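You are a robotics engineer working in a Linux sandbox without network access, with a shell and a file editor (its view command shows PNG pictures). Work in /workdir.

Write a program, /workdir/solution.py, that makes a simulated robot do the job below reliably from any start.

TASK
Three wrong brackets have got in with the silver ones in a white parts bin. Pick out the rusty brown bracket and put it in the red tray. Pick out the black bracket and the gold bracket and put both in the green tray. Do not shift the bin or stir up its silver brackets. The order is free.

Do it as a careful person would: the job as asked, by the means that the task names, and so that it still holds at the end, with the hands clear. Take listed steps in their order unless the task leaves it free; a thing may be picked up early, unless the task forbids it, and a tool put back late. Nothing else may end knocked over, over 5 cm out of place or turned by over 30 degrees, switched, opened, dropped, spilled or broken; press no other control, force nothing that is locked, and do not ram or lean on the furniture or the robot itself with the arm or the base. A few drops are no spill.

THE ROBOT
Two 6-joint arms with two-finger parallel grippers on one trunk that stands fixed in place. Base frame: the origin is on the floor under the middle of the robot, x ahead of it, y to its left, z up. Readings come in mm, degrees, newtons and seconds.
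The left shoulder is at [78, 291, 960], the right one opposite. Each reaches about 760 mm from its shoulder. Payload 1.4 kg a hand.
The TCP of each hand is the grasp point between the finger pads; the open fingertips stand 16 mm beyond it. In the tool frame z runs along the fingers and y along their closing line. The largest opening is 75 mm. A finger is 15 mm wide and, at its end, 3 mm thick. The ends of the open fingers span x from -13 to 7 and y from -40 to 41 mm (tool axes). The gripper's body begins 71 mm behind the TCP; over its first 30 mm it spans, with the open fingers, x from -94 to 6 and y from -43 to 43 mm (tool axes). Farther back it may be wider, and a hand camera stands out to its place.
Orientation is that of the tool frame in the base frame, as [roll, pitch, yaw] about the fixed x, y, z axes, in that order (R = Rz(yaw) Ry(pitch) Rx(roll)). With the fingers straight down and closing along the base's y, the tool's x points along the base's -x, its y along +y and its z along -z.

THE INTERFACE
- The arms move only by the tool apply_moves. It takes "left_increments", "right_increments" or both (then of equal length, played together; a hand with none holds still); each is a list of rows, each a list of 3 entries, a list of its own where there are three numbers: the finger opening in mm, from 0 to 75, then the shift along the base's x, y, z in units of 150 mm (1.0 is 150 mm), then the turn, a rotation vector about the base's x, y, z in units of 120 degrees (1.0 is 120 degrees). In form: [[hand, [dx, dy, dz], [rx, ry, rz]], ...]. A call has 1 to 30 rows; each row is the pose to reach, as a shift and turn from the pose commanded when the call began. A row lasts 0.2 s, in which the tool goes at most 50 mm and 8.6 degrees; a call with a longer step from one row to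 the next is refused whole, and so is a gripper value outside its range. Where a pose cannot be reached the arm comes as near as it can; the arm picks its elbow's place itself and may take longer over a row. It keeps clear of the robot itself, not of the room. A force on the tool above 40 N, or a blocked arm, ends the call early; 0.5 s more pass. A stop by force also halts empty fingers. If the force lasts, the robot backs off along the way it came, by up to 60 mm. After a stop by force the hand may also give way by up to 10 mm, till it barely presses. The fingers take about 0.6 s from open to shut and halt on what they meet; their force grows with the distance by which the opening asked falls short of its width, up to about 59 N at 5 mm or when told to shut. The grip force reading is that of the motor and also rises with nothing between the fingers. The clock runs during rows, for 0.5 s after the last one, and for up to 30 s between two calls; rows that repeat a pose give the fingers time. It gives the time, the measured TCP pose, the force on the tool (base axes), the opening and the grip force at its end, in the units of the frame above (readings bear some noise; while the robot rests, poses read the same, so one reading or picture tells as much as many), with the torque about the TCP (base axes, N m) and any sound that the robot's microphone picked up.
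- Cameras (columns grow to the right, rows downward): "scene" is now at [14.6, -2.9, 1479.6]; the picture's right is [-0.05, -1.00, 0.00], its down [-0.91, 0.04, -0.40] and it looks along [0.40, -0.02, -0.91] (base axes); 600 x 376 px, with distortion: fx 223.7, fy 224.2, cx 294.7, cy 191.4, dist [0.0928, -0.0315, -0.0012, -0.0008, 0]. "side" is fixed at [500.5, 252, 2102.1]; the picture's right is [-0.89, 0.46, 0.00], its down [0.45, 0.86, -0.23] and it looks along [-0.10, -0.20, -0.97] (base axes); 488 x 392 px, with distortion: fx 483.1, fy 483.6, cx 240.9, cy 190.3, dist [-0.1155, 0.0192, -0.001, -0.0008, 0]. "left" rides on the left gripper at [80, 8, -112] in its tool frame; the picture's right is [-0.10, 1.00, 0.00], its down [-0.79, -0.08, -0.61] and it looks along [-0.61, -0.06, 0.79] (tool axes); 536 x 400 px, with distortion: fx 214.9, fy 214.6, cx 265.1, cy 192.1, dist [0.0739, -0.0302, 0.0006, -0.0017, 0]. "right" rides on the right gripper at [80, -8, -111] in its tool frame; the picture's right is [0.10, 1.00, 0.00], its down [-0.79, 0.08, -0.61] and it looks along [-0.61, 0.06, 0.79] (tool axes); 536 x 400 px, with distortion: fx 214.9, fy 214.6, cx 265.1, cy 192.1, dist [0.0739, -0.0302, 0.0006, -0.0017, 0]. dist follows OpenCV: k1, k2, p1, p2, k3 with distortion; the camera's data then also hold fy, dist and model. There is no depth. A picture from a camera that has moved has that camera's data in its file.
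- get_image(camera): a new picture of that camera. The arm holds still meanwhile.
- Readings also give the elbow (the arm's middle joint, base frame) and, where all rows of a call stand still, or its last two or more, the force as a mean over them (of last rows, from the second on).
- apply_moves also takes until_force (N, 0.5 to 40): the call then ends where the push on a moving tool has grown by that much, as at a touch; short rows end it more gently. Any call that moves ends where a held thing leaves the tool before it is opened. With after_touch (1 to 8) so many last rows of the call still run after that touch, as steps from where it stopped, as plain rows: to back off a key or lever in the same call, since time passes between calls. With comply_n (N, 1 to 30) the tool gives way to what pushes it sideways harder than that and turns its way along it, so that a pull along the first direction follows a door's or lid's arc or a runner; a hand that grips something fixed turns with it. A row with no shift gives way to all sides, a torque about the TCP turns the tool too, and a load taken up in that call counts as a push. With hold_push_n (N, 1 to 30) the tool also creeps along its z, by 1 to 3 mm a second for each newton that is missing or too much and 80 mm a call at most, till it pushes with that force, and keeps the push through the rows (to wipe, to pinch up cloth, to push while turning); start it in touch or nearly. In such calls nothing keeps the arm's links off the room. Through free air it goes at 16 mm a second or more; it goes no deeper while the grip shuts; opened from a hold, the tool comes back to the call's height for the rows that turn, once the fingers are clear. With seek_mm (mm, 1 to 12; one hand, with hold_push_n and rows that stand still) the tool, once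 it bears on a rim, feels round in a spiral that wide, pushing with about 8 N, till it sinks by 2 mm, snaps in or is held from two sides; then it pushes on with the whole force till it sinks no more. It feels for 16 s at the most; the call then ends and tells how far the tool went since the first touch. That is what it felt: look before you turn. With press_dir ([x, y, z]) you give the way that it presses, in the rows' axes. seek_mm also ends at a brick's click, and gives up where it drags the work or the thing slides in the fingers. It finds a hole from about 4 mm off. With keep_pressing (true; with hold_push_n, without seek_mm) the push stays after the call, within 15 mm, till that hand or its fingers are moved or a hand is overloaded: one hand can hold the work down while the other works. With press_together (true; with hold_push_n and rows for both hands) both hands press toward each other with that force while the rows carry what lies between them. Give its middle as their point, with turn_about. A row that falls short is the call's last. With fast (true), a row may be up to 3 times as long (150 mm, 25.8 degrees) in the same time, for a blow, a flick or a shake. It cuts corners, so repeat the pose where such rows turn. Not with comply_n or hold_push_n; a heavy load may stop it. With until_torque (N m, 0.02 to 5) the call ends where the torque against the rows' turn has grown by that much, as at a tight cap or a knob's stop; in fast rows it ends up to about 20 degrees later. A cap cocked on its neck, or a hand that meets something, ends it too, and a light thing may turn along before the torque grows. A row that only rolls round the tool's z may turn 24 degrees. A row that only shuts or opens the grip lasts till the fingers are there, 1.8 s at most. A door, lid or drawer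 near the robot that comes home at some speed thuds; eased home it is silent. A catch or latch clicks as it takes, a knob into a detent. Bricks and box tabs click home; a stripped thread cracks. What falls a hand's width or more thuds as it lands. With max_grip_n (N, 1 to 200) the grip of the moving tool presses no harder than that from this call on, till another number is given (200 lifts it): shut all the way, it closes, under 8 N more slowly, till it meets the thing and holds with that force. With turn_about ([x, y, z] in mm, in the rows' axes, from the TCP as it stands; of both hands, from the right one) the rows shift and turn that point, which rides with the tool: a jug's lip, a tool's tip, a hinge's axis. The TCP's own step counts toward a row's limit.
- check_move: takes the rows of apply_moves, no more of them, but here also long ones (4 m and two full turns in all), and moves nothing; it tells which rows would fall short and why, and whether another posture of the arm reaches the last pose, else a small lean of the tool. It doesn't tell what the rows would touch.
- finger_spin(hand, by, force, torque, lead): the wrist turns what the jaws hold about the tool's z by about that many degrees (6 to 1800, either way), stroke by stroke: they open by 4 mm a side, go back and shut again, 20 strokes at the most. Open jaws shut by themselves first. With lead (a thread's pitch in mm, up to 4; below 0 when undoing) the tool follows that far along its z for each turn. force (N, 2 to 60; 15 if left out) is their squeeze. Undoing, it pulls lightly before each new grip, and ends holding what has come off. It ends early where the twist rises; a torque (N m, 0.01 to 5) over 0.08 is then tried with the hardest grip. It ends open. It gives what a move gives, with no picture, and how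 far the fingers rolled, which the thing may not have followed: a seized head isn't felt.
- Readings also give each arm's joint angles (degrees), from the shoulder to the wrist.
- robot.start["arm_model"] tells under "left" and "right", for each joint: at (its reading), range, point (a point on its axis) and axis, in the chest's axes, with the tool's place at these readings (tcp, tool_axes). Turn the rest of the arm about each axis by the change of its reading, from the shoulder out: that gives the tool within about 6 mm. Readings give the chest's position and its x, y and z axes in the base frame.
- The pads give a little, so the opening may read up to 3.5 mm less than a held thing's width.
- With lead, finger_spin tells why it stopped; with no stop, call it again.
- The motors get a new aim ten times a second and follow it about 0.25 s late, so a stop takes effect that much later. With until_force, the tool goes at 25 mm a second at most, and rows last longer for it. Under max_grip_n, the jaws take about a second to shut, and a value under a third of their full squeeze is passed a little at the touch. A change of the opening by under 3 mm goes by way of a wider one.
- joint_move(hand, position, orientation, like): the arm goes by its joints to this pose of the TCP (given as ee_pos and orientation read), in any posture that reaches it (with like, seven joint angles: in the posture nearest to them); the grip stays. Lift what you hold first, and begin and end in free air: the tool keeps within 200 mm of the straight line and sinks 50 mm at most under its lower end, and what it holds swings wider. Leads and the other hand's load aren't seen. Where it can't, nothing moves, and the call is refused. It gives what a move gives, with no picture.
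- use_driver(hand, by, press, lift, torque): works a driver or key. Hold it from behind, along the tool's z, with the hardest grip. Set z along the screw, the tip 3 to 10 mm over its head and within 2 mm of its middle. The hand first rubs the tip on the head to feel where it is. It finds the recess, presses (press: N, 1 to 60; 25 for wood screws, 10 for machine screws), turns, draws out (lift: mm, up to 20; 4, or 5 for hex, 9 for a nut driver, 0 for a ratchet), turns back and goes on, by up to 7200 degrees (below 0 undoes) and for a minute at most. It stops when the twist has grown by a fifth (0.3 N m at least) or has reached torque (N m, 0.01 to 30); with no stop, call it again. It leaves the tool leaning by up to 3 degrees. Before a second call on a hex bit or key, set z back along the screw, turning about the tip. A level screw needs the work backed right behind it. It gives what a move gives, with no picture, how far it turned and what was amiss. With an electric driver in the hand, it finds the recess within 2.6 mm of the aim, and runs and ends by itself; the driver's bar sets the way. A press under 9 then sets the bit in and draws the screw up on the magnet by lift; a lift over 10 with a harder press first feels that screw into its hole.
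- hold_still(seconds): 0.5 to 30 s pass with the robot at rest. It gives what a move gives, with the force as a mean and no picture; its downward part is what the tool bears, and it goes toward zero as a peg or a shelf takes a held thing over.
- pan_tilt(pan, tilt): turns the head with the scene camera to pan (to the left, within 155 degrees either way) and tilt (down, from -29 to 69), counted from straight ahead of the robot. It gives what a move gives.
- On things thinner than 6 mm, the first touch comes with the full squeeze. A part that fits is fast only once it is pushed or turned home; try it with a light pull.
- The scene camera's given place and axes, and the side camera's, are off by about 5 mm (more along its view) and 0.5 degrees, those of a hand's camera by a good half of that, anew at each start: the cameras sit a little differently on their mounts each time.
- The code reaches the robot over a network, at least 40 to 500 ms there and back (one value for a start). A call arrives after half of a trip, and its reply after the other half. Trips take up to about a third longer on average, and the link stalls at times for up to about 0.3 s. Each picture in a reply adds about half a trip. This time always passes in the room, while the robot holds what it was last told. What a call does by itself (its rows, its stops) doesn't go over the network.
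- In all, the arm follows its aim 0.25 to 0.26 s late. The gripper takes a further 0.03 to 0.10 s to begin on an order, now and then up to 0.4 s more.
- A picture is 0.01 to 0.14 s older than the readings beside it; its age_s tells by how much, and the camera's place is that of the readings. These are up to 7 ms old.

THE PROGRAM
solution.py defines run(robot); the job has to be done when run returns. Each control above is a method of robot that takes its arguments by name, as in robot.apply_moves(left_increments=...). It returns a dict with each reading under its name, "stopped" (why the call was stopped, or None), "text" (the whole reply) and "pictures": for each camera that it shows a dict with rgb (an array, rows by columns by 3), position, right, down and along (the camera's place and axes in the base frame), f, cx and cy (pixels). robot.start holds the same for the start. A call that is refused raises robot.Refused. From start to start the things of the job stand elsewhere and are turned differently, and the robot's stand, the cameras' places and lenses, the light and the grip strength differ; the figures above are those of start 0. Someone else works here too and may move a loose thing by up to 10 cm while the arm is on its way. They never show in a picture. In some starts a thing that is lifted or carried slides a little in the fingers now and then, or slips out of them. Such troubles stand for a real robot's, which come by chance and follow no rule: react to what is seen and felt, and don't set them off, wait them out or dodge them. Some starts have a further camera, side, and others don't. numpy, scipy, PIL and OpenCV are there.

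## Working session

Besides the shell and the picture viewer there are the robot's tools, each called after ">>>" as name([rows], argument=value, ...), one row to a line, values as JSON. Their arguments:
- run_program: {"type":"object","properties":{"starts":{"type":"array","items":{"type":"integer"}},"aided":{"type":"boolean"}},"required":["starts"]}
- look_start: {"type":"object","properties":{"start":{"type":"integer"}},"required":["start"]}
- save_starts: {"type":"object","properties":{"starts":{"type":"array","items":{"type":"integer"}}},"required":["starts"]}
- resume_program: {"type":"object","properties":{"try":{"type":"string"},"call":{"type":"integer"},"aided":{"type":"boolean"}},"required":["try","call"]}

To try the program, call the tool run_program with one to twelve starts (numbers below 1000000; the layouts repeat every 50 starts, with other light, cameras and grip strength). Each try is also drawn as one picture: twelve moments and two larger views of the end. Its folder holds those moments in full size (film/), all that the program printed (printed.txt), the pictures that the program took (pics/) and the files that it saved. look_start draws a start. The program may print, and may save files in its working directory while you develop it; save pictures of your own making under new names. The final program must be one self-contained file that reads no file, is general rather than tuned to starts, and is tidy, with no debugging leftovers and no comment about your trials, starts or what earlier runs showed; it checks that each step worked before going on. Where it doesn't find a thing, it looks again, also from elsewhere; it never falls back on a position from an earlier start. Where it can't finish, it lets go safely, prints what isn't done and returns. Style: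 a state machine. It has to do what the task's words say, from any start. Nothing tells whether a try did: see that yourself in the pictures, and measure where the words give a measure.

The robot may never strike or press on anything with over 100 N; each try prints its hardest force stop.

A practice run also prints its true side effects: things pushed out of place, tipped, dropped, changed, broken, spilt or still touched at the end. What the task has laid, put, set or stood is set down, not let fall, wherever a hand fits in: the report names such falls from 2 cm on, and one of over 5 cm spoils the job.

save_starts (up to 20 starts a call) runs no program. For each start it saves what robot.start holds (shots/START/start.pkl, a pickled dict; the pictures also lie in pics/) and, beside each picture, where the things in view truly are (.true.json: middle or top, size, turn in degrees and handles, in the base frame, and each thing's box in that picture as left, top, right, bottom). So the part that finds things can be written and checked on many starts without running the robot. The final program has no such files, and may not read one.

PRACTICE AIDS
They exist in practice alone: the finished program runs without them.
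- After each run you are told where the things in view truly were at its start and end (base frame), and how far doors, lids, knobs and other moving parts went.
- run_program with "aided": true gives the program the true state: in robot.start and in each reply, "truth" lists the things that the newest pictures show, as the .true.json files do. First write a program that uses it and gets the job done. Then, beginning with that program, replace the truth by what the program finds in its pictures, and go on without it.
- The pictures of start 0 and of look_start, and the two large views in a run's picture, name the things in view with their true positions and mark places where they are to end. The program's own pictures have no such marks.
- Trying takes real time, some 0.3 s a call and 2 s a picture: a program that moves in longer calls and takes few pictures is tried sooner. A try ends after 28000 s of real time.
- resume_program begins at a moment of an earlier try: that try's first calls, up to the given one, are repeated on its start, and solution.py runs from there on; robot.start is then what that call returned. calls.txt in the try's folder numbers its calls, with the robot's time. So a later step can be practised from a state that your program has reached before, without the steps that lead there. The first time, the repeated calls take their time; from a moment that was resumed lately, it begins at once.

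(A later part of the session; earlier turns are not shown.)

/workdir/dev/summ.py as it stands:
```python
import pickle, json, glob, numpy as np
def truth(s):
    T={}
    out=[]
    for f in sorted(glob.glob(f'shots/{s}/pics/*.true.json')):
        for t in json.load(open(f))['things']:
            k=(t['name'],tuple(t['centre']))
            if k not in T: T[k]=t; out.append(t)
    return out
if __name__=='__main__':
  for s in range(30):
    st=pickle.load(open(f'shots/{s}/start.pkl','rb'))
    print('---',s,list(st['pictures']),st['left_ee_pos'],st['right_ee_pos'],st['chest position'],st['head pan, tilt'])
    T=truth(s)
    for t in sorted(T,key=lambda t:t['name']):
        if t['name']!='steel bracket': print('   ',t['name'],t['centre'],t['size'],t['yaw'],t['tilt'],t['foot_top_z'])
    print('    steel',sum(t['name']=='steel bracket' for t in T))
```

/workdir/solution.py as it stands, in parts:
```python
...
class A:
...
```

View /workdir/runs/004_start0/film.png

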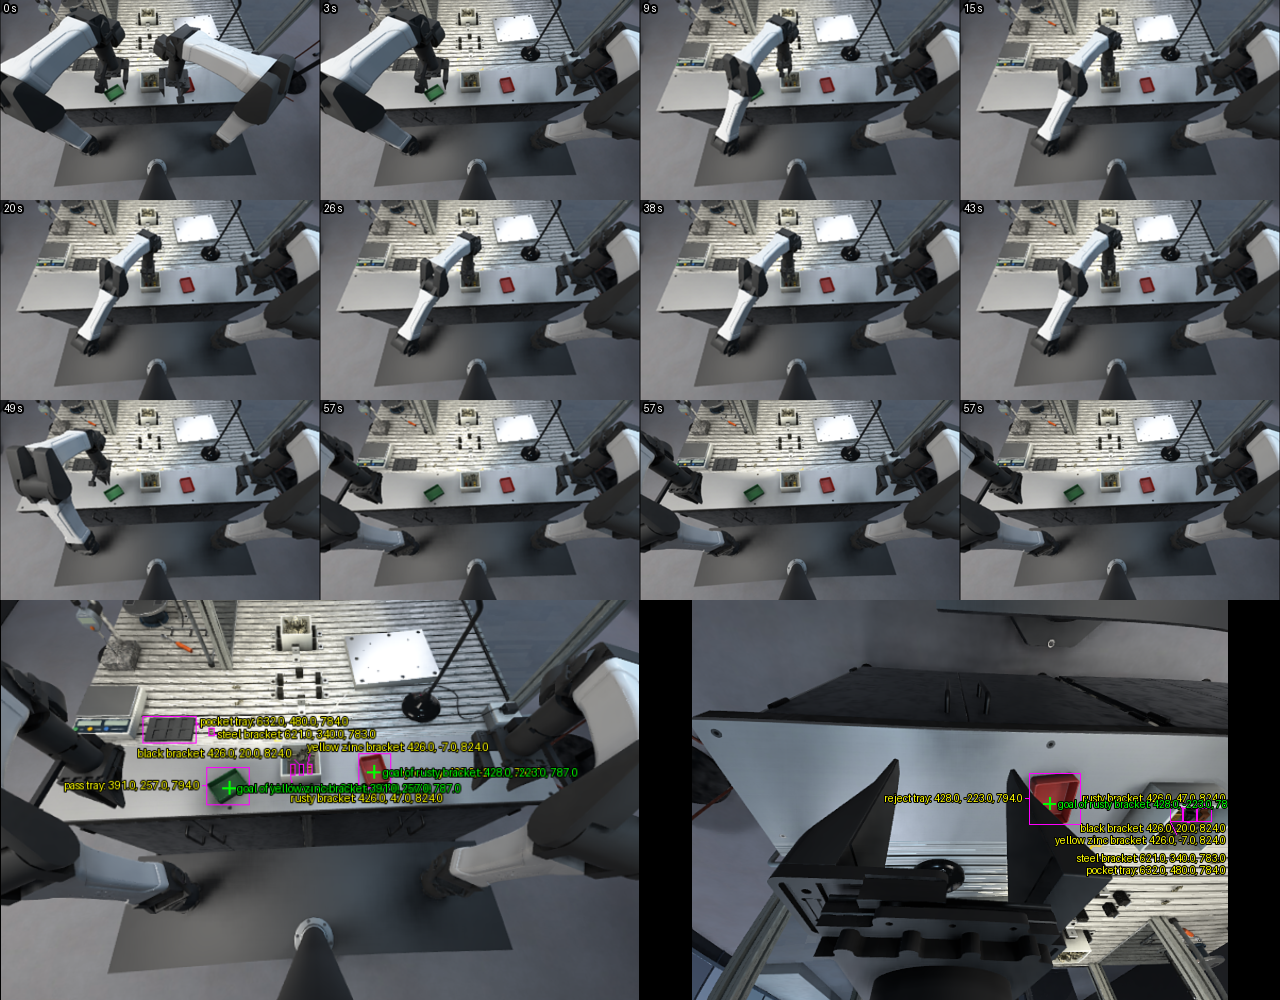

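```bash
cd /workdir; python3 - <<'E'
import pickle,cv2,numpy as np
L=pickle.load(open('runs/004_start0/log.pkl','rb'))
ims=[]
for tag,c,r,l in L:
    print(tag,l['left_ee_pos'],l['left_orientation'],l['left_joint angles'])
    if c=='left':
        im=r['pictures'][c]['rgb'][:,:,::-1].copy(); cv2.putText(im,tag,(5,20),0,0.7,(0,255,255),2); ims.append(im)
print(L[1][3]['text']); print(L[3][3]['text'])
cv2.imwrite('dev/m.png',np.vstack([np.hstack(ims[i:i+3]) for i in (0,3,7)]))
E
```

```text
s [293.7, 160.9, 1023.9] [180.0, 0.5, 179.9] [26.8, 8.7, 0.0, 85.1, 85.7, 90.3, 26.6]
z960g75 [391.5, 61.8, 978.4] [-178.3, 3.0, 179.8] [32.5, 38.4, 0.0, 53.1, 85.1, 90.1, 32.2]
z920g75 [410.5, 38.5, 941.3] [-178.5, 1.9, 179.9] [33.5, 47.6, 0.0, 46.0, 84.0, 89.8, 33.4]
z920g24 [415.6, 32.9, 935.0] [-178.3, 2.2, -179.8] [33.7, 49.4, 0.0, 44.1, 83.7, 89.8, 33.9]
z920g0 [420.0, 28.1, 928.9] [-178.2, 2.6, -179.9] [33.9, 51.1, 0.0, 42.3, 83.4, 90.0, 34.0]
z890g24 [424.9, 20.2, 887.5] [-179.8, 0.1, -179.8] [34.3, 58.1, 0.0, 39.3, 82.4, 89.9, 34.5]
z870g24 [411.8, 29.2, 861.7] [177.1, -4.2, -179.9] [34.4, 60.1, 0.0, 42.3, 82.8, 90.0, 34.4]
end [417.3, 25.9, 872.1] [178.3, -2.4, 179.7] [34.4, 59.2, 0.0, 41.2, 82.6, 90.0, 34.1]
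tray960 [388.4, 259.2, 957.6] [179.4, -1.0, -179.9] [6.4, 23.8, 0.0, 80.9, 76.3, 90.4, 6.5]
tray900 [390.8, 256.4, 900.9] [-179.9, 0.4, 179.9] [6.6, 24.7, 0.0, 92.4, 62.5, 90.0, 6.6]
tray860 [388.4, 256.8, 856.1] [-179.8, -0.7, 180.0] [6.5, 28.2, 0.0, 98.2, 54.3, 89.8, 6.5]
s2 [248.5, 420.5, 996.4] [179.9, -1.0, -179.7] [-27.1, -1.4, 0.0, 102.5, 79.8, 90.6, -26.8]
clock: 5.4
left_ee_pos: [391.5, 61.8, 978.4]
left_orientation: [-178.3, 3.0, 179.8]
left_contact_force: [-4.9, 4.0, -2.4]
left_torque: [-0.19, -0.25, -0.01]
left_grip_width: 74.7
left_grip_force: 0.1
left_joint angles: [32.5, 38.4, 0.0, 53.1, 85.1, 90.1, 32.2]
left_elbow: [214.1, 201.3, 1167.3]
left hand out of reach, approached as far as the arm can: row 1 (row 1: joint 4 at its end (1 is at the shoulder); short by 27.0 mm and 2.0 degrees)
right_ee_pos: [248.3, -420.4, 999.3]
right_orientation: [-179.7, -0.4, 179.8]
right_contact_force: [-1.4, 0.7, -1.8]
right_torque: [-0.03, 0.04, -0.02]
right_grip_width: 75.1
right_grip_force: 0.1
right_joint angles: [-27.2, -2.0, 0.0, 102.2, 80.0, 90.4, -27.0]
right_elbow: [71.0, -305.3, 1224.0]
left joints allow a turn about the tool's z of: [10.0, -80.0]
chest position: [0.2, 0.1, 960.2]
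chest axes: [[1.0, 0.0, 0.0], [0.0, 1.0, 0.0], [0.0, 0.0, 1.0]]
head pan, tilt: [-2.8, 66.1]
clock: 9.6
left_ee_pos: [415.6, 32.9, 935.0]
left_orientation: [-178.3, 2.2, -179.8]
left_contact_force: [-8.1, 6.0, -4.6]
left_torque: [-0.27, -0.43, -0.04]
left_grip_width: 23.7
left_grip_force: 0.1
left_joint angles: [33.7, 49.4, 0.0, 44.1, 83.7, 89.8, 33.9]
left_elbow: [243.7, 181.2, 1131.6]
left hand out of reach, approached as far as the arm can: row 1 (row 1: joint 4 at its end (1 is at the shoulder); short by 22.0 mm and 3.0 degrees)
right_ee_pos: [248.4, -420.5, 999.4]
right_orientation: [-179.7, -0.4, 179.8]
right_contact_force: [-2.9, 2.8, -1.2]
right_torque: [-0.06, 0.02, -0.04]
right_grip_width: 75.1
right_grip_force: 0.0
right_joint angles: [-27.2, -2.0, 0.0, 102.2, 80.0, 90.4, -27.0]
right_elbow: [71.0, -305.3, 1224.0]
left joints allow a turn about the tool's z of: [0.0, -80.0]
chest position: [0.3, 0.1, 960.2]
chest axes: [[1.0, 0.0, -0.0001], [0.0, 1.0, 0.0], [0.0001, 0.0, 1.0]]
head pan, tilt: [-2.8, 66.1]
```

View /workdir/dev/m.png

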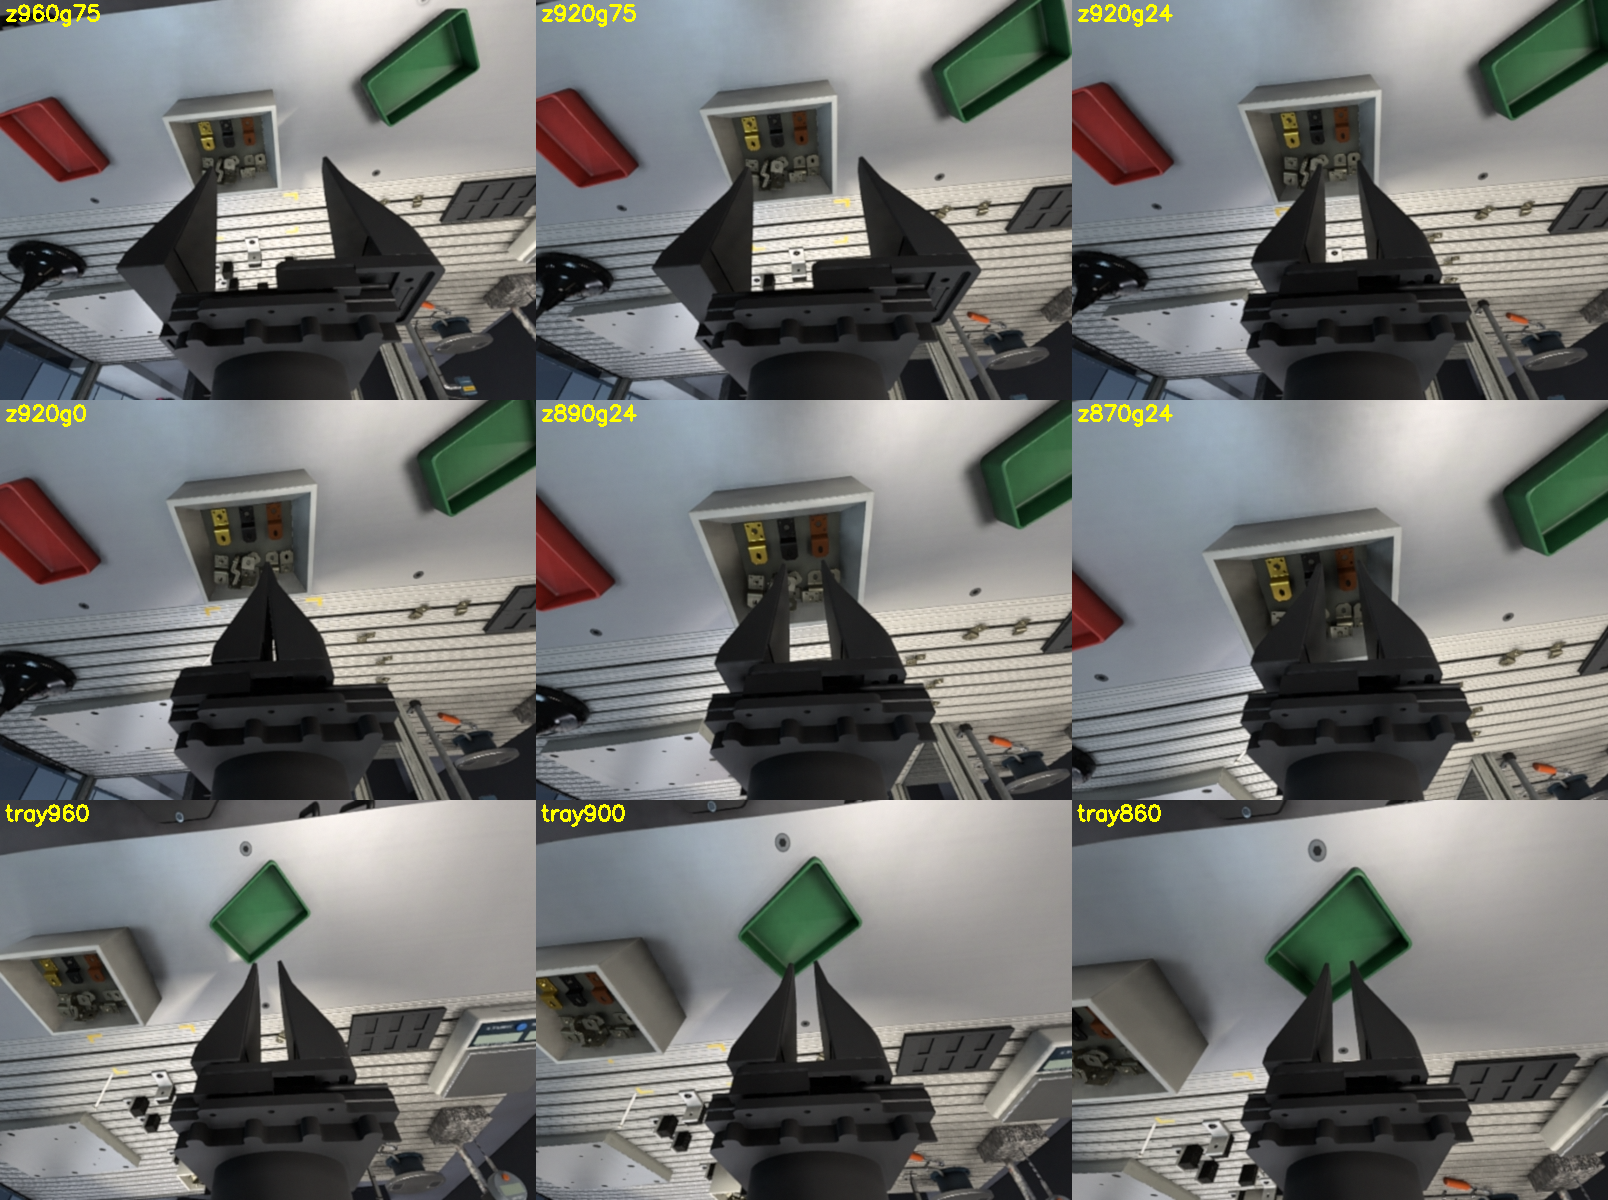

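```bash
cd /workdir; python3 - <<'E'
import pickle,cv2,numpy as np
L=pickle.load(open('runs/004_start0/log.pkl','rb'))
a=L[5][2]['pictures']['left']['rgb'][60:240,140:350,::-1]
b=L[10][2]['pictures']['left']['rgb'][50:230,160:370,::-1]
f=lambda a:cv2.resize((255*(a/255.)**0.7).astype(np.uint8),None,fx=4.5,fy=4.5,interpolation=cv2.INTER_CUBIC)
cv2.imwrite('dev/m.png',np.hstack([f(a),f(b)]))
print(L[5][2]['truth'][:2])
E
```

```text
[{'name': 'black bracket', 'centre': [426.0, 20.0, 824.0], 'size': [34.0, 14.0, 9.0], 'yaw': 0.0, 'tilt': 0, 'foot_top_z': [820.0, 829.0]}, {'name': 'pass tray', 'centre': [391.0, 257.0, 794.0], 'size': [105.0, 75.0, 28.0], 'yaw': 125.0, 'tilt': 0, 'foot_top_z': [780.0, 808.0]}]
```

View /workdir/dev/m.png

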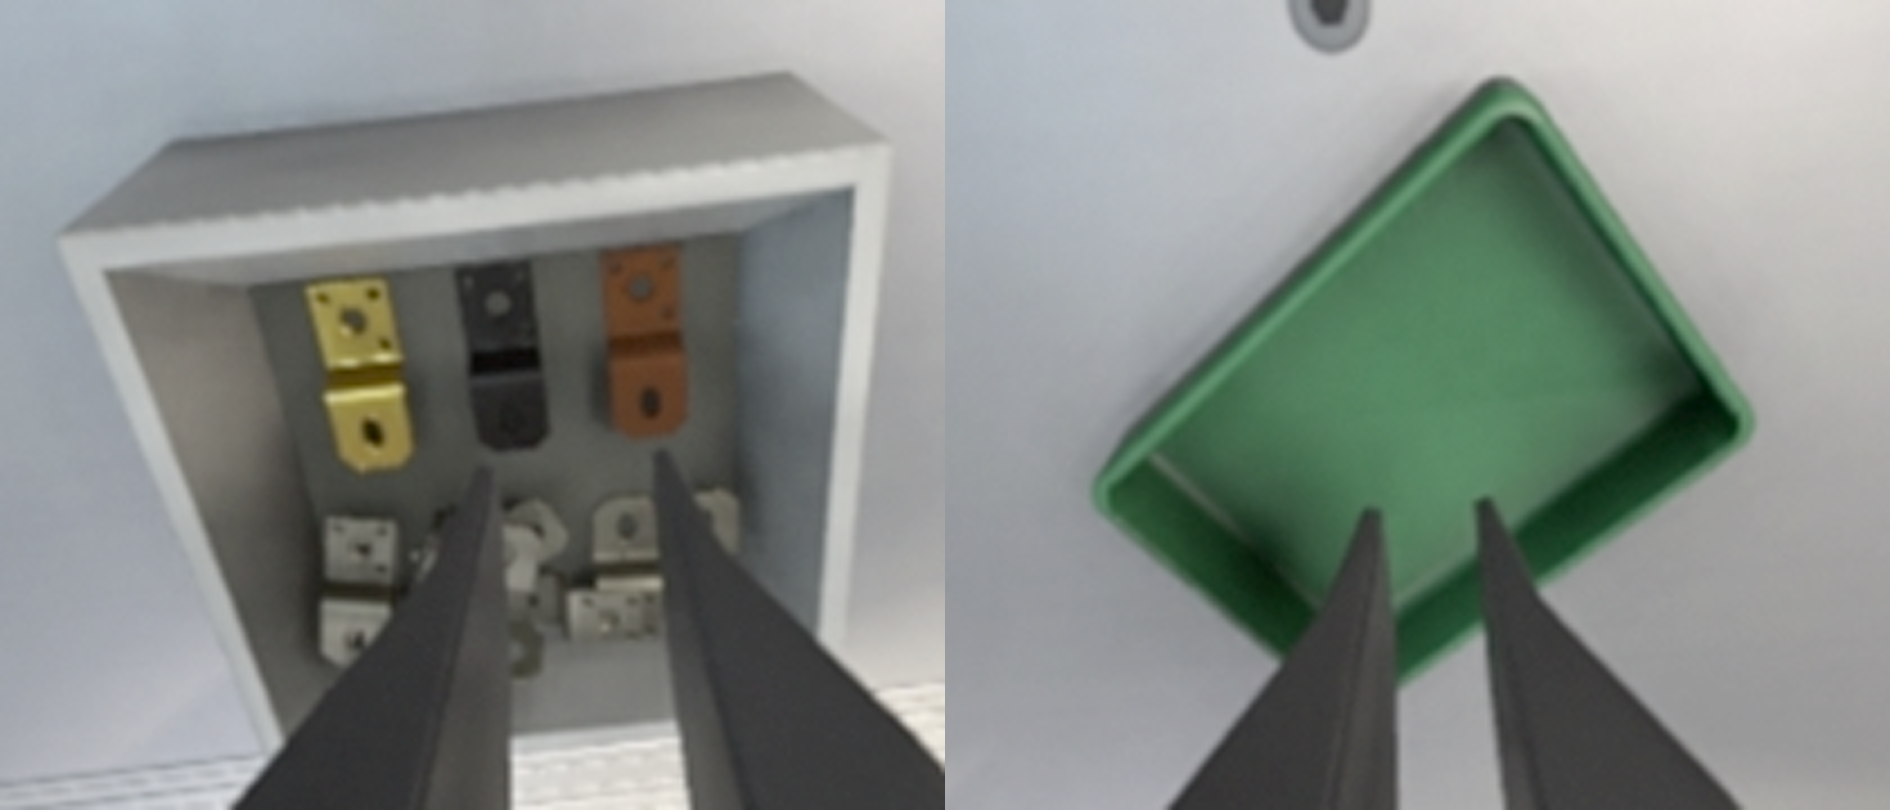

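```bash
cd /workdir; cat > dev/kin.py <<'E'
import numpy as np, pickle
from scipy.spatial.transform import Rotation as Rot
class Kin:
    def __init__(s,start,h):
        m=start['arm_model'][h]; k=[i for i,a in enumerate(m['axis']) if np.linalg.norm(a)>.5]
        s.k=k; C=np.array(start['chest axes']).T; c=np.array(start['chest position'])
        s.at=np.radians(np.array(m['at'])[k]); s.rng=np.radians(np.array(m['range'])[k])
        s.pt=np.array(m['point'])[k]@C.T+c; ax=np.array(m['axis'])[k]@C.T; s.ax=ax/np.linalg.norm(ax,axis=1)[:,None]
        s.tcp=C@m['tcp']+c; s.R=Rot.from_matrix(C@np.array(m['tool_axes']).T).as_matrix()
    def fk(s,q):
        R=np.eye(3); t=np.zeros(3); A=[];P=[]
        for a,p,d in zip(s.ax,s.pt,q-s.at):
            A.append(R@a);P.append(R@p+t)
            r=Rot.from_rotvec(a*d).as_matrix(); t=t+R@(p-r@p); R=R@r
        p=R@s.tcp+t; A=np.array(A);P=np.array(P)
        return p,R@s.R,np.vstack([np.cross(A,p-P).T,A.T])
    def ik(s,p,R,q=None):
        q=s.at.copy() if q is None else q.copy()
        for i in range(60):
            p0,R0,J=s.fk(q); e=np.r_[p-p0,200*Rot.from_matrix(R@R0.T).as_rotvec()]; J[3:]*=200
            if np.linalg.norm(e)<1e-3: break
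            dq=np.linalg.solve(J.T@J+np.eye(6)*4,J.T@e); q+=dq*min(1,.3/np.abs(dq).max())
        return q,np.linalg.norm(e)
def ori(yaw,tilt): return (Rot.from_euler('z',yaw,degrees=True)*Rot.from_euler('y',-tilt,degrees=True)).as_matrix()@np.diag([-1,1,-1])
if __name__=='__main__':
    np.set_printoptions(suppress=True,precision=1,linewidth=150)
    st=pickle.load(open('shots/0/start.pkl','rb'))
    for h,p in [('left',(426,20,836)),('left',(426,20,900)),('left',(426,-57,836)),('left',(476,-57,836)),('left',(526,-7,836)),('left',(526,-7,900)),('right',(526,47,836)),('right',(526,47,900)),('right',(426,97,836)),('right',(476,97,900)),('left',(642,174,800)),('left',(642,174,900))]:
        K=Kin(st,h)
        for t in (0,10,20,30):
            q,e=K.ik(np.array(p,float),ori(0,t)); print(h,p,t,np.degrees(q),round(e,1))
    L=pickle.load(open('runs/004_start0/log.pkl','rb')); K=Kin(st,'left')
    for tag,c,r,l in L:
        p,R,J=K.fk(np.radians(l['left_joint angles'])[K.k]); F=np.r_[l['left_contact_force'],np.array(l['left_torque'])*1000]
        print(tag,p-l['left_ee_pos'],(Rot.from_matrix(R)*Rot.from_euler('xyz',l['left_orientation'],degrees=True).inv()).as_rotvec(degrees=True),(-J.T@F/100))
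E
python3 dev/kin.py; sed -i 's/range(30)/range(30,40)/' dev/summ.py; python3 dev/summ.py | grep -E "bin|tray" | cut -c1-90
```

```text
left (426, 20, 836) 0 [34.3 58.5 50.3 71.2 90.  34.4] 0.0
left (426, 20, 836) 10 [36.4 47.9 68.8 55.2 95.9 36. ] 0.0
left (426, 20, 836) 20 [ 38.6  40.1  83.   41.  102.3  36.9] 0.0
left (426, 20, 836) 30 [ 41.1  34.2  95.   27.2 109.2  37.1] 0.0
left (426, 20, 900) 0 [34.3 60.  32.7 87.3 90.  34.4] 0.0
left (426, 20, 900) 10 [36.4 45.9 57.7 68.3 95.9 36. ] 0.0
left (426, 20, 900) 20 [ 38.6  36.7  73.8  53.7 102.3  36.9] 0.0
left (426, 20, 900) 30 [ 41.1  29.6  87.   39.9 109.2  37.1] 0.0
left (426, -57, 836) 0 [41.1 84.5 -0.7 95.9 90.  41.1] 19.5
left (426, -57, 836) 10 [43.2 65.4 35.8 71.4 96.8 42.8] 0.0
left (426, -57, 836) 20 [ 45.5  53.6  58.8  53.3 104.1  43.8] 0.0
left (426, -57, 836) 30 [ 48.1  46.4  73.7  38.8 111.8  44. ] 0.0
left (476, -57, 836) 0 [37.8 70.4 29.6 79.  90.  37.9] 54.4
left (476, -57, 836) 10 [39.7 85.  -2.3 89.  96.4 39.3] 24.7
left (476, -57, 836) 20 [ 41.7  68.5  30.3  66.  103.2  40. ] 0.0
left (476, -57, 836) 30 [ 43.9  55.4  57.5  44.6 110.3  39.8] 0.0
left (526, -7, 836) 0 [31.  71.4 28.1 79.8 90.  31.1] 68.3
left (526, -7, 836) 10 [32.6 69.1 30.5 70.4 95.3 32.2] 31.6
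left (526, -7, 836) 20 [ 34.3  75.3  16.9  71.1 101.1  32.7] 1.3
left (526, -7, 836) 30 [ 36.1  56.5  55.7  42.8 107.1  32.3] 0.0
left (526, -7, 900) 0 [31.  68.5 21.8 89.2 90.  31.1] 86.4
left (526, -7, 900) 10 [32.6 66.8 22.6 81.9 95.4 32.2] 53.8
left (526, -7, 900) 20 [ 34.3  65.3  23.6  74.2 101.1  32.6] 19.9
left (526, -7, 900) 30 [ 36.1  55.9  42.2  56.9 107.1  32.3] 0.0
right (526, 47, 836) 0 [34.3 73.8 24.2 81.6 90.  34.3] 90.7
right (526, 47, 836) 10 [35.9 72.4 25.  74.2 95.8 35.4] 57.9
right (526, 47, 836) 20 [ 37.6  71.   26.8  65.9 102.   35.9] 24.4
right (526, 47, 836) 30 [ 39.5  67.1  35.2  53.7 108.5  35.5] 0.0
right (526, 47, 900) 0 [34.3 70.  19.9 89.5 90.  34.3] 107.3
right (526, 47, 900) 10 [35.9 68.6 20.2 82.7 95.8 35.4] 76.0
right (526, 47, 900) 20 [ 37.6  67.6  20.5  75.5 102.   35.9] 43.4
right (526, 47, 900) 30 [ 39.5  67.2  20.9  67.8 108.5  35.5] 10.2
right (426, 97, 836) 0 [44.1 71.9 26.3 81.5 90.  44.1] 45.7
right (426, 97, 836) 10 [46.2 69.9 28.2 74.7 97.2 45.8] 17.9
right (426, 97, 836) 20 [ 48.6  65.4  36.3  64.8 104.9  46.8] 0.0
right (426, 97, 836) 30 [ 51.1  54.9  58.   47.1 112.9  47. ] 0.0
right (476, 97, 900) 0 [40.8 69.7 20.  89.7 90.  40.9] 98.6
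right (476, 97, 900) 10 [42.7 68.4 20.3 83.6 96.7 42.3] 70.3
right (476, 97, 900) 20 [ 44.8  67.4  20.6  77.2 103.9  42.9] 41.0
right (476, 97, 900) 30 [ 47.   67.   21.1  70.3 111.4  42.8] 11.3
left (642, 174, 800) 0 [11.4 74.2 30.1 73.1 90.  11.5] 98.0
left (642, 174, 800) 10 [11.9 89.2 -1.8 81.7 92.1 11.8] 63.0
left (642, 174, 800) 20 [12.5 85.6  5.1 69.6 94.3 11.8] 26.0
left (642, 174, 800) 30 [13.2 67.8 42.6 40.3 96.6 11.5] 0.0
left (642, 174, 900) 0 [11.5 69.8 21.2 88.5 90.  11.5] 127.4
left (642, 174, 900) 10 [11.9 68.2 21.8 79.8 92.  11.8] 89.3
left (642, 174, 900) 20 [12.5 67.  22.6 70.6 94.3 11.8] 49.1
left (642, 174, 900) 30 [13.2 64.9 26.2 59.5 96.6 11.5] 7.6
s [0.1 0.  0.1] [ 0.  -0.1 -0.1] [-0.   1.   1.3  0.6  0.5 -0.4]
z960g75 [ 0.  -0.3  0.1] [-0.   0.1 -0.1] [  1.5  -5.  -14.1 -11.5  -1.4   1.9]
z920g75 [ 0.1 -0.2 -0.2] [0. 0. 0.] [  5.2 -15.6 -21.5 -14.4  -3.8   3.1]
z920g24 [-0.  -0.1  0.2] [-0. -0.  0.] [ -0.7 -16.9 -25.  -18.1  -2.    3.1]
z920g0 [0.5 0.1 0.4] [ 0.  -0.1  0. ] [  2.1 -15.7 -23.3 -17.2  -2.7   2.9]
z890g24 [ 0.6  0.1 -0.3] [ 0. -0. -0.] [ -1.  -13.4 -18.9 -13.6  -0.8   2.6]
z870g24 [-0.  -0.1 -0. ] [ 0.   0.1 -0. ] [ 2.4  8.5 17.  16.7 -0.1 -2.1]
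end [-0.1 -0.3 -0.1] [-0.   0.1  0. ] [ 3.4  3.3  1.9  0.4 -1.5  0.8]
tray960 [0.2 0.1 0.4] [-0.1 -0.  -0. ] [ 1.5 -6.2 -6.5 -1.7 -0.8  0.4]
tray900 [0.4 0.2 0.3] [0.1 0.  0.1] [ 5.1  3.1 -3.3 -5.5 -2.8  1.2]
tray860 [ 0.1  0.2 -0.1] [ 0.1  0.  -0. ] [ 0.8 -0.7  0.5  0.8 -0.4  0.1]
s2 [ 0.1  0.1 -0. ] [ 0.   0.1 -0. ] [-0.4 -2.  -1.3  2.2  0.3 -0.4]
    pass tray [386.0, 165.0, 794.0] [105.0, 75.0, 28.0] -67.0 0 [780.0, 808.0]
    reject tray [393.0, -242.0, 794.0] [105.0, 75.0, 28.0] 100.0 0 [780.0, 808.0]
    white parts bin [450.0, 20.0, 813.0] [127.0, 120.0, 66.0] -90.0 0 [780.0, 846.0]
    pass tray [512.0, 217.0, 794.0] [105.0, 75.0, 28.0] -52.0 0 [780.0, 808.0]
    reject tray [380.0, -209.0, 794.0] [105.0, 75.0, 28.0] -64.0 0 [780.0, 808.0]
    white parts bin [450.0, 20.0, 813.0] [127.0, 120.0, 66.0] -90.0 0 [780.0, 846.0]
    pass tray [507.0, 190.0, 794.0] [105.0, 75.0, 28.0] 115.0 0 [780.0, 808.0]
    reject tray [370.0, -204.0, 794.0] [105.0, 75.0, 28.0] 108.0 0 [780.0, 808.0]
    white parts bin [450.0, -30.0, 813.0] [127.0, 120.0, 66.0] -90.0 0 [780.0, 846.0]
    pass tray [431.0, 298.0, 794.0] [105.0, 75.0, 28.0] 38.0 0 [780.0, 808.0]
    reject tray [489.0, -203.0, 794.0] [105.0, 75.0, 28.0] 1.0 0 [780.0, 808.0]
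    white parts bin [400.0, 20.0, 813.0] [127.0, 120.0, 66.0] -90.0 0 [780.0, 846.0]
    pass tray [522.0, 152.0, 794.0] [105.0, 75.0, 28.0] -146.0 0 [780.0, 808.0]
    reject tray [496.0, -262.0, 794.0] [105.0, 75.0, 28.0] -62.0 0 [780.0, 808.0]
    white parts bin [500.0, -30.0, 813.0] [127.0, 120.0, 66.0] -90.0 0 [780.0, 846.0]
    pass tray [384.0, 214.0, 794.0] [105.0, 75.0, 28.0] -107.0 0 [780.0, 808.0]
    reject tray [428.0, -143.0, 794.0] [105.0, 75.0, 28.0] 91.0 0 [780.0, 808.0]
    white parts bin [450.0, 70.0, 813.0] [127.0, 120.0, 66.0] -90.0 0 [780.0, 846.0]
    pass tray [507.0, 235.0, 794.0] [105.0, 75.0, 28.0] 94.0 0 [780.0, 808.0]
    reject tray [392.0, -241.0, 794.0] [105.0, 75.0, 28.0] -171.0 0 [780.0, 808.0]
    white parts bin [450.0, 20.0, 813.0] [127.0, 120.0, 66.0] -90.0 0 [780.0, 846.0]
    pass tray [385.0, 279.0, 794.0] [105.0, 75.0, 28.0] 30.0 0 [780.0, 808.0]
    reject tray [305.0, -116.0, 794.0] [105.0, 75.0, 28.0] 155.0 0 [780.0, 808.0]
    white parts bin [400.0, 20.0, 813.0] [127.0, 120.0, 66.0] -90.0 0 [780.0, 846.0]
    pass tray [453.0, 127.0, 794.0] [105.0, 75.0, 28.0] 52.0 0 [780.0, 808.0]
    reject tray [495.0, -192.0, 794.0] [105.0, 75.0, 28.0] -105.0 0 [780.0, 808.0]
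    white parts bin [400.0, -30.0, 813.0] [127.0, 120.0, 66.0] -90.0 0 [780.0, 846.0]
    pass tray [429.0, -90.0, 794.0] [105.0, 75.0, 28.0] 68.0 0 [780.0, 808.0]
    reject tray [209.0, -499.0, 794.0] [105.0, 75.0, 28.0] -16.0 0 [780.0, 808.0]
    white parts bin [332.0, -304.0, 813.0] [127.0, 120.0, 66.0] -135.0 0 [780.0, 846.0]
```

```bash
cd /workdir; cat > dev/base.py <<'E'
LOG=[]
def pose(r,h): return np.array(r[h+'_ee_pos']), Rot.from_euler('xyz',r[h+'_orientation'],degrees=True).as_matrix()
class Arm:
    def __init__(s,robot,h):
        s.r=robot; s.h=h; s.K=Kin(robot.start,h); s.last=robot.start; s.g=75; s.p,s.R=pose(s.last,h); s.qc=s.q()
    def q(s):
        q=np.radians(s.last[s.h+'_joint angles'])[s.K.k]
        return q
    def jm(s,p,R):
        s.last=s.r.joint_move(hand=s.h,position=list(map(float,p)),orientation=list(Rot.from_matrix(R).as_euler('xyz',degrees=True)))
        s.p=np.array(p,float); s.R=R; s.qc,_=s.K.ik(s.p,R,s.q()); s.log('jm')
    def to(s,p,R,g=None,speed=35,hold=1,tag='',**kw):
        if g is not None: s.g=g
        d=np.array(p,float)-s.p; rv=Rot.from_matrix(R@s.R.T).as_rotvec(degrees=True)
        n=int(max(1,np.ceil(np.linalg.norm(d)/speed),np.ceil(np.linalg.norm(rv)/7)))
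        rows=[[s.g,list(d*min(1,(i+1)/n)/150),list(rv*min(1,(i+1)/n)/120)] for i in range(n+hold)]
        s.last=s.r.apply_moves(**{s.h+'_increments':rows},**kw)
        s.p=np.array(p,float); s.R=R; s.qc,_=s.K.ik(s.p,R,s.qc); s.log(tag)
    def toq(s,q,**kw):
        p,R,_=s.K.fk(q); s.to(p,R,**kw)
    def log(s,tag):
        l=s.last; h=s.h
        LOG.append(dict(tag=tag,h=h,qc=s.qc.copy(),p=s.p.copy(),R=s.R.copy(),r={k:v for k,v in l.items() if k!='pictures'}))
        if l['stopped'] or 'reach' in l['text']: print(tag,l['stopped'],[x for x in l['text'].split('\n') if 'reach' in x])
    def pic(s,c=None):
        r=s.r.get_image(camera=c or s.h); LOG[-1].setdefault('pics',{}).update(r['pictures']); LOG[-1]['truth']=r.get('truth'); return r
E
cat > dev/exp1.py <<'E'
def run(robot):
    T={t['name']:t for t in robot.start['truth']}
    b=np.array(T['black bracket']['centre'])
    L=Arm(robot,'left'); Rr=Arm(robot,'right')
    Rr.jm([250,-420,1000],ori(0,15))
    L.jm([b[0],b[1]+30,960],ori(0,30))
    L.to([b[0],b[1],905],ori(0,25),24,tag='home'); L.pic()
    q0=L.qc.copy()
    for j,st in enumerate([.3,.3,.4,.8,.8,.8]):
        seq=list(range(1,7))+list(range(5,-7,-1))+list(range(-5,1))
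        for k in seq:
            q=q0.copy(); q[j]+=np.radians(st*k); L.toq(q,tag=f'j{j} {k}')
            if k in (6,-6,0): L.pic()
    pickle.dump((robot.start,LOG),open('log.pkl','wb'))
E
mk(){ (sed '/^if __name__/,$d' dev/kin.py; cat dev/base.py $1) > solution.py; }; mk dev/exp1.py
cat > dev/mk.sh <<'E'
cd /workdir; (sed '/^if __name__/,$d' dev/kin.py; cat dev/base.py $1) > solution.py
E
```

```text
(no output)
```

>>> run_program(starts=[0,4], aided=true)

```text
start 0: the program ran to its end; ended at 152 s after 172 calls; force stops 0; side effects: none; picture: runs/005_start0/film.png
truly, at the start (base frame, mm): black bracket middle [426.0, 20.0, 824.0], turned 0.0 degrees; pass tray middle [391.0, 257.0, 794.0], turned 125.0 degrees; yellow zinc bracket middle [426.0, -7.0, 824.0], turned 0.0 degrees; rusty bracket middle [426.0, 47.0, 824.0], turned 0.0 degrees; reject tray middle [428.0, -223.0, 794.0], turned 8.0 degrees; steel bracket middle [474.0, -19.0, 826.0], turned -13.0 degrees; steel bracket middle [473.0, -2.0, 829.0], turned 153.0 degrees; steel bracket middle [472.0, 1.0, 829.0], turned 153.0 degrees; steel bracket middle [474.0, 57.0, 824.0], turned -179.0 degrees; white parts bin middle [450.0, 20.0, 813.0], turned -90.0 degrees; steel bracket middle [475.0, 12.0, 827.0], turned 165.0 degrees; steel bracket middle [478.0, 41.0, 824.0], turned 177.0 degrees; steel bracket middle [492.0, 3.0, 831.0], turned 85.0 degrees; steel bracket middle [485.0, 26.0, 826.0], turned -93.0 degrees; steel bracket middle [621.0, 274.0, 784.0], turned -26.0 degrees; steel bracket middle [621.0, 340.0, 783.0], turned 8.0 degrees
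truly, at the end (base frame, mm): black bracket middle [426.0, 20.0, 824.0], turned 0.0 degrees; pass tray middle [391.0, 257.0, 794.0], turned 125.0 degrees; yellow zinc bracket middle [426.0, -7.0, 824.0], turned 0.0 degrees; rusty bracket middle [426.0, 47.0, 824.0], turned 0.0 degrees; reject tray middle [428.0, -223.0, 794.0], turned 8.0 degrees; steel bracket middle [467.0, 12.0, 824.0], turned 117.0 degrees; steel bracket middle [475.0, 12.0, 827.0], turned 165.0 degrees; steel bracket middle [472.0, 1.0, 829.0], turned 153.0 degrees; steel bracket middle [473.0, -2.0, 829.0], turned 153.0 degrees; steel bracket middle [478.0, 41.0, 824.0], turned 177.0 degrees; steel bracket middle [474.0, 57.0, 824.0], turned -179.0 degrees; steel bracket middle [485.0, 26.0, 826.0], turned -93.0 degrees; white parts bin middle [450.0, 20.0, 813.0], turned -90.0 degrees; steel bracket middle [492.0, 3.0, 831.0], turned 85.0 degrees; steel bracket middle [474.0, -19.0, 826.0], turned -13.0 degrees; steel bracket middle [477.0, -18.0, 824.0], turned -11.0 degrees

start 4: the program ran to its end; ended at 173 s after 172 calls; force stops 0; side effects: none; picture: runs/005_start4/film.png
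truly, at the start (base frame, mm): black bracket middle [426.0, 20.0, 824.0], turned 0.0 degrees; pass tray middle [379.0, 201.0, 794.0], turned -144.0 degrees; yellow zinc bracket middle [426.0, -7.0, 824.0], turned 0.0 degrees; rusty bracket middle [426.0, 47.0, 824.0], turned 0.0 degrees; reject tray middle [479.0, -135.0, 794.0], turned -130.0 degrees; steel bracket middle [474.0, 57.0, 824.0], turned -179.0 degrees; steel bracket middle [474.0, -19.0, 826.0], turned -13.0 degrees; steel bracket middle [478.0, 41.0, 824.0], turned 177.0 degrees; steel bracket middle [473.0, -2.0, 829.0], turned 153.0 degrees; steel bracket middle [472.0, 1.0, 829.0], turned 153.0 degrees; steel bracket middle [477.0, -18.0, 824.0], turned -11.0 degrees; steel bracket middle [467.0, 12.0, 824.0], turned 117.0 degrees; white parts bin middle [450.0, 20.0, 813.0], turned -90.0 degrees; steel bracket middle [475.0, 12.0, 827.0], turned 165.0 degrees; steel bracket middle [485.0, 26.0, 826.0], turned -93.0 degrees; steel bracket middle [492.0, 3.0, 831.0], turned 85.0 degrees
truly, at the end (base frame, mm): black bracket middle [426.0, 20.0, 824.0], turned 0.0 degrees; pass tray middle [379.0, 201.0, 794.0], turned -144.0 degrees; yellow zinc bracket middle [426.0, -7.0, 824.0], turned 0.0 degrees; rusty bracket middle [426.0, 47.0, 824.0], turned 0.0 degrees; reject tray middle [479.0, -135.0, 794.0], turned -130.0 degrees; steel bracket middle [467.0, 12.0, 824.0], turned 117.0 degrees; steel bracket middle [472.0, 1.0, 829.0], turned 153.0 degrees; steel bracket middle [475.0, 12.0, 827.0], turned 165.0 degrees; steel bracket middle [473.0, -2.0, 829.0], turned 153.0 degrees; steel bracket middle [478.0, 41.0, 824.0], turned 177.0 degrees; steel bracket middle [485.0, 26.0, 826.0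], turned -93.0 degrees; steel bracket middle [474.0, 57.0, 824.0], turned -179.0 degrees; white parts bin middle [450.0, 20.0, 813.0], turned -90.0 degrees; steel bracket middle [474.0, -19.0, 826.0], turned -13.0 degrees; steel bracket middle [492.0, 3.0, 831.0], turned 85.0 degrees; steel bracket middle [477.0, -18.0, 824.0], turned -11.0 degrees
```

```bash
cd /workdir; cat runs/005_start*/printed.txt; python3 -c "import matplotlib" ; cat > dev/an1.py <<'E'
import pickle,sys,numpy as np,cv2
sys.path.insert(0,'dev')
from kin import *
np.set_printoptions(suppress=True,precision=2,linewidth=150)
W=300;img=np.full((4*W,6*W,3),255,np.uint8)
for row,s in enumerate((0,4)):
    st,LOG=pickle.load(open(f'runs/005_start{s}/log.pkl','rb')); K=Kin(st,'left')
    q0=[l for l in LOG if l['tag']=='home'][0]['qc']
    print('q0',np.degrees(q0))
    for j in range(6):
        pts=[];tt=[]
        for l in LOG:
            if l['tag'].startswith(f'j{j} '):
                r=l['r']; p=np.array(r['left_ee_pos']); R=Rot.from_euler('xyz',r['left_orientation'],degrees=True).as_matrix()
                q=np.radians(r['left_joint angles'])[K.k]; q2,_=K.ik(p,R,q); _,_,J=K.fk(q)
                F=np.r_[r['left_contact_force'],np.array(r['left_torque'])*1000]
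                pts.append((np.degrees(l['qc'][j]-q0[j]),np.degrees((q[j]+q2[j])/2-q0[j]))); tt.append((np.degrees(l['qc'][j]-q[j]),(-J.T@F/1000)[j]))
                if s==0 and j in(1,3): print(l['tag'],np.degrees(q-l['qc']),-J.T@F/1000)
        pts=np.array(pts);tt=np.array(tt); sc=np.abs(pts[:,0]).max()*1.2
        for rr,P,sx,sy in((row,pts,sc,sc),(row+2,tt,3,3)):
            o=np.array([j*W+W/2,rr*W+W/2]); Q=(o+P*[W/2/sx,-W/2/sy]).astype(np.int32)
            cv2.line(img,(j*W,rr*W+W),(j*W+W,rr*W),(200,200,200)); cv2.line(img,(j*W,rr*W+W//2),(j*W+W,rr*W+W//2),(200,200,200)); cv2.line(img,(j*W+W//2,rr*W),(j*W+W//2,rr*W+W),(200,200,200))
            cv2.polylines(img,[Q],False,(200,0,0)); [cv2.circle(img,tuple(map(int,x)),2,(0,0,255),-1) for x in Q]
            cv2.putText(img,f'j{j+1} +-{sx:.1f}',(j*W+5,rr*W+20),0,.6,(0,0,0))
cv2.imwrite('dev/m.png',img)
E
python3 dev/an1.py
```

```text
q0 [ 39.85  32.69  79.81  47.8  105.72  37.12]
j1 1 [-0.15 -0.59  0.09  0.   -0.02 -0.02] [ 0.25  0.43 -0.01 -0.26 -0.1   0.08]
j1 2 [-0.15 -0.59  0.09  0.   -0.02 -0.12] [ 0.19 -0.72 -1.66 -1.22 -0.02  0.15]
j1 3 [-0.15 -0.59  0.09  0.1  -0.02 -0.12] [ 0.17 -0.54 -0.99 -0.66 -0.05  0.04]
j1 4 [-0.05 -0.69  0.09  0.   -0.02 -0.02] [ 0.09  0.08 -0.85 -0.87 -0.04  0.15]
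j1 5 [-0.15 -0.79  0.09 -0.1  -0.02 -0.12] [ 0.1   0.68  0.12 -0.27 -0.07  0.1 ]
j1 6 [-0.15 -0.49  0.09  0.   -0.02 -0.12] [ 0.06 -0.32 -1.22 -0.99 -0.05  0.13]
j1 5 [-0.15 -0.19  0.09  0.1  -0.02 -0.12] [ 0.27 -0.33 -0.37 -0.16 -0.09  0.06]
j1 4 [-0.15  0.01 -0.11  0.3  -0.02 -0.12] [ 0.   -0.64 -1.64 -1.25  0.02  0.15]
j1 3 [-0.15  0.31 -0.11 -0.1  -0.02 -0.12] [ 0.31 -0.1   0.42  0.46 -0.12 -0.  ]
j1 2 [-0.15  0.61 -0.11  0.   -0.02 -0.12] [ 0.09 -0.83 -0.93 -0.44 -0.03  0.03]
j1 1 [-0.15  0.91 -0.11  0.1  -0.02 -0.12] [-0.07 -0.57 -0.38 -0.05  0.06 -0.  ]
j1 0 [-0.05  0.91 -0.21  0.1  -0.02 -0.02] [-0.43  0.    0.95  0.91  0.18 -0.12]
j1 -1 [-0.15  1.11 -0.21  0.1  -0.02 -0.12] [ 0.04 -0.1   0.5   0.5   0.02 -0.04]
j1 -2 [-0.15  0.81 -0.21  0.1  -0.02 -0.12] [-0.23 -0.01  0.41  0.39  0.09 -0.1 ]
j1 -3 [-0.15  1.11 -0.21  0.2  -0.02 -0.02] [ 0.   -0.77 -0.19  0.23  0.01 -0.02]
j1 -4 [-0.15  1.11 -0.31  0.2  -0.02 -0.12] [ 0.21 -0.12  0.82  0.86 -0.1  -0.09]
j1 -5 [-0.15  1.41 -0.31  0.3  -0.02 -0.12] [-0.06 -0.65 -0.08  0.29  0.03 -0.04]
j1 -6 [-0.15  0.81 -0.21  0.   -0.02 -0.12] [ 0.37 -0.74  0.13  0.54 -0.06 -0.  ]
j1 -5 [-0.25  0.41 -0.21  0.2  -0.02 -0.12] [-0.05  0.59  2.    1.58 -0.04 -0.17]
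j1 -4 [-0.05  0.21 -0.21  0.2  -0.02 -0.02] [ 0.03 -0.06 -0.24 -0.19  0.01  0.03]
j1 -3 [-0.05 -0.09 -0.21  0.2  -0.02 -0.02] [ 0.39  0.03  0.31  0.27 -0.14 -0.01]
j1 -2 [-0.15 -0.39 -0.11  0.1  -0.12 -0.12] [-0.32 -0.03 -0.43 -0.4   0.09  0.03]
j1 -1 [-0.05 -0.49 -0.11  0.2  -0.12 -0.02] [ 0.16 -0.13 -0.97 -0.86 -0.05  0.11]
j1 0 [-0.05 -0.69 -0.11  0.1  -0.12 -0.02] [ 0.46  0.28 -0.62 -0.73 -0.21  0.13]
j3 1 [-0.05 -0.09 -0.11 -0.4  -0.12 -0.12] [ 0.13 -0.08 -0.33 -0.27 -0.    0.  ]
j3 2 [ 0.05 -0.09 -0.01  0.   -0.12 -0.12] [ 0.72 -0.31 -0.73 -0.52 -0.27  0.13]
j3 3 [ 0.05 -0.09 -0.01 -0.4  -0.12 -0.12] [-0.29  0.78  0.99  0.52  0.09 -0.02]
j3 4 [-0.05 -0.09 -0.01 -0.4  -0.12 -0.12] [-0.3   0.15  0.46  0.35  0.11 -0.04]
j3 5 [-0.05 -0.09 -0.01 -0.4  -0.12 -0.12] [-0.03 -0.62 -0.52 -0.13  0.03  0.03]
j3 6 [-0.15 -0.09  0.09 -0.5  -0.22 -0.12] [ 0.15 -0.59 -1.68 -1.27  0.02  0.1 ]
j3 5 [-0.05 -0.09  0.09  0.1  -0.02 -0.12] [-0.02 -0.26 -0.5  -0.35  0.02  0.04]
j3 4 [-0.05 -0.09 -0.01  0.4  -0.12 -0.12] [ 0.37 -0.33 -0.78 -0.59 -0.08  0.07]
j3 3 [-0.05 -0.09 -0.01  0.2  -0.02 -0.12] [-0.28 -0.02  0.2   0.19  0.09 -0.  ]
j3 2 [-0.15 -0.09 -0.11  0.4  -0.02 -0.12] [-0.18  0.52  0.9   0.53  0.02 -0.08]
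j3 1 [ 0.05 -0.09 -0.11  0.6  -0.02 -0.12] [ 0.46  0.13 -0.72 -0.82 -0.17  0.17]
j3 0 [-0.05 -0.09 -0.11  0.4   0.08 -0.02] [-0.23  0.33  0.08 -0.12  0.09  0.03]
j3 -1 [-0.05 -0.09 -0.11  0.6   0.08 -0.02] [-0.3  -0.26 -0.18 -0.05  0.1  -0.03]
j3 -2 [-0.05 -0.09 -0.11  0.    0.08 -0.02] [-0.28  0.18  0.5   0.37  0.1  -0.08]
j3 -3 [-0.05 -0.09 -0.11  0.2   0.08 -0.02] [-0.07  0.17  0.46  0.33 -0.01 -0.01]
j3 -4 [-0.05 -0.09  0.09  0.3   0.08 -0.02] [ 0.27  0.1  -0.47 -0.51 -0.09  0.07]
j3 -5 [-0.15 -0.09 -0.11  0.7   0.08 -0.02] [ 0.25 -0.3  -0.8  -0.64 -0.1   0.11]
j3 -6 [-0.05 -0.09 -0.11  0.    0.08 -0.02] [-0.21  0.18  0.65  0.52  0.06 -0.07]
j3 -5 [-0.05 -0.09 -0.01 -0.4   0.18 -0.02] [ 0.05 -0.2  -0.16 -0.03 -0.01  0.03]
j3 -4 [-0.05 -0.09 -0.01 -0.4   0.08 -0.02] [-0.18  0.36  0.52  0.32  0.07 -0.08]
j3 -3 [-0.05 -0.09 -0.01 -0.1   0.08 -0.02] [ 0.26 -0.49 -1.16 -0.83 -0.08  0.06]
j3 -2 [-0.15 -0.09 -0.01 -0.1  -0.02 -0.12] [ 0.12 -0.34 -0.55 -0.35 -0.06  0.05]
j3 -1 [ 0.05 -0.09  0.19 -0.2  -0.02 -0.02] [ 0.01 -0.43 -0.64 -0.35  0.01  0.01]
j3 0 [-0.05 -0.09  0.19 -0.2  -0.02 -0.02] [ 0.07 -1.19 -1.62 -0.92  0.03  0.1 ]
q0 [ 39.81  32.77  79.64  47.9  105.7   37.08]Traceback (most recent call last):
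  File "<string>", line 1, in <module>
    import matplotlib
ModuleNotFoundError: No module named 'matplotlib'
```

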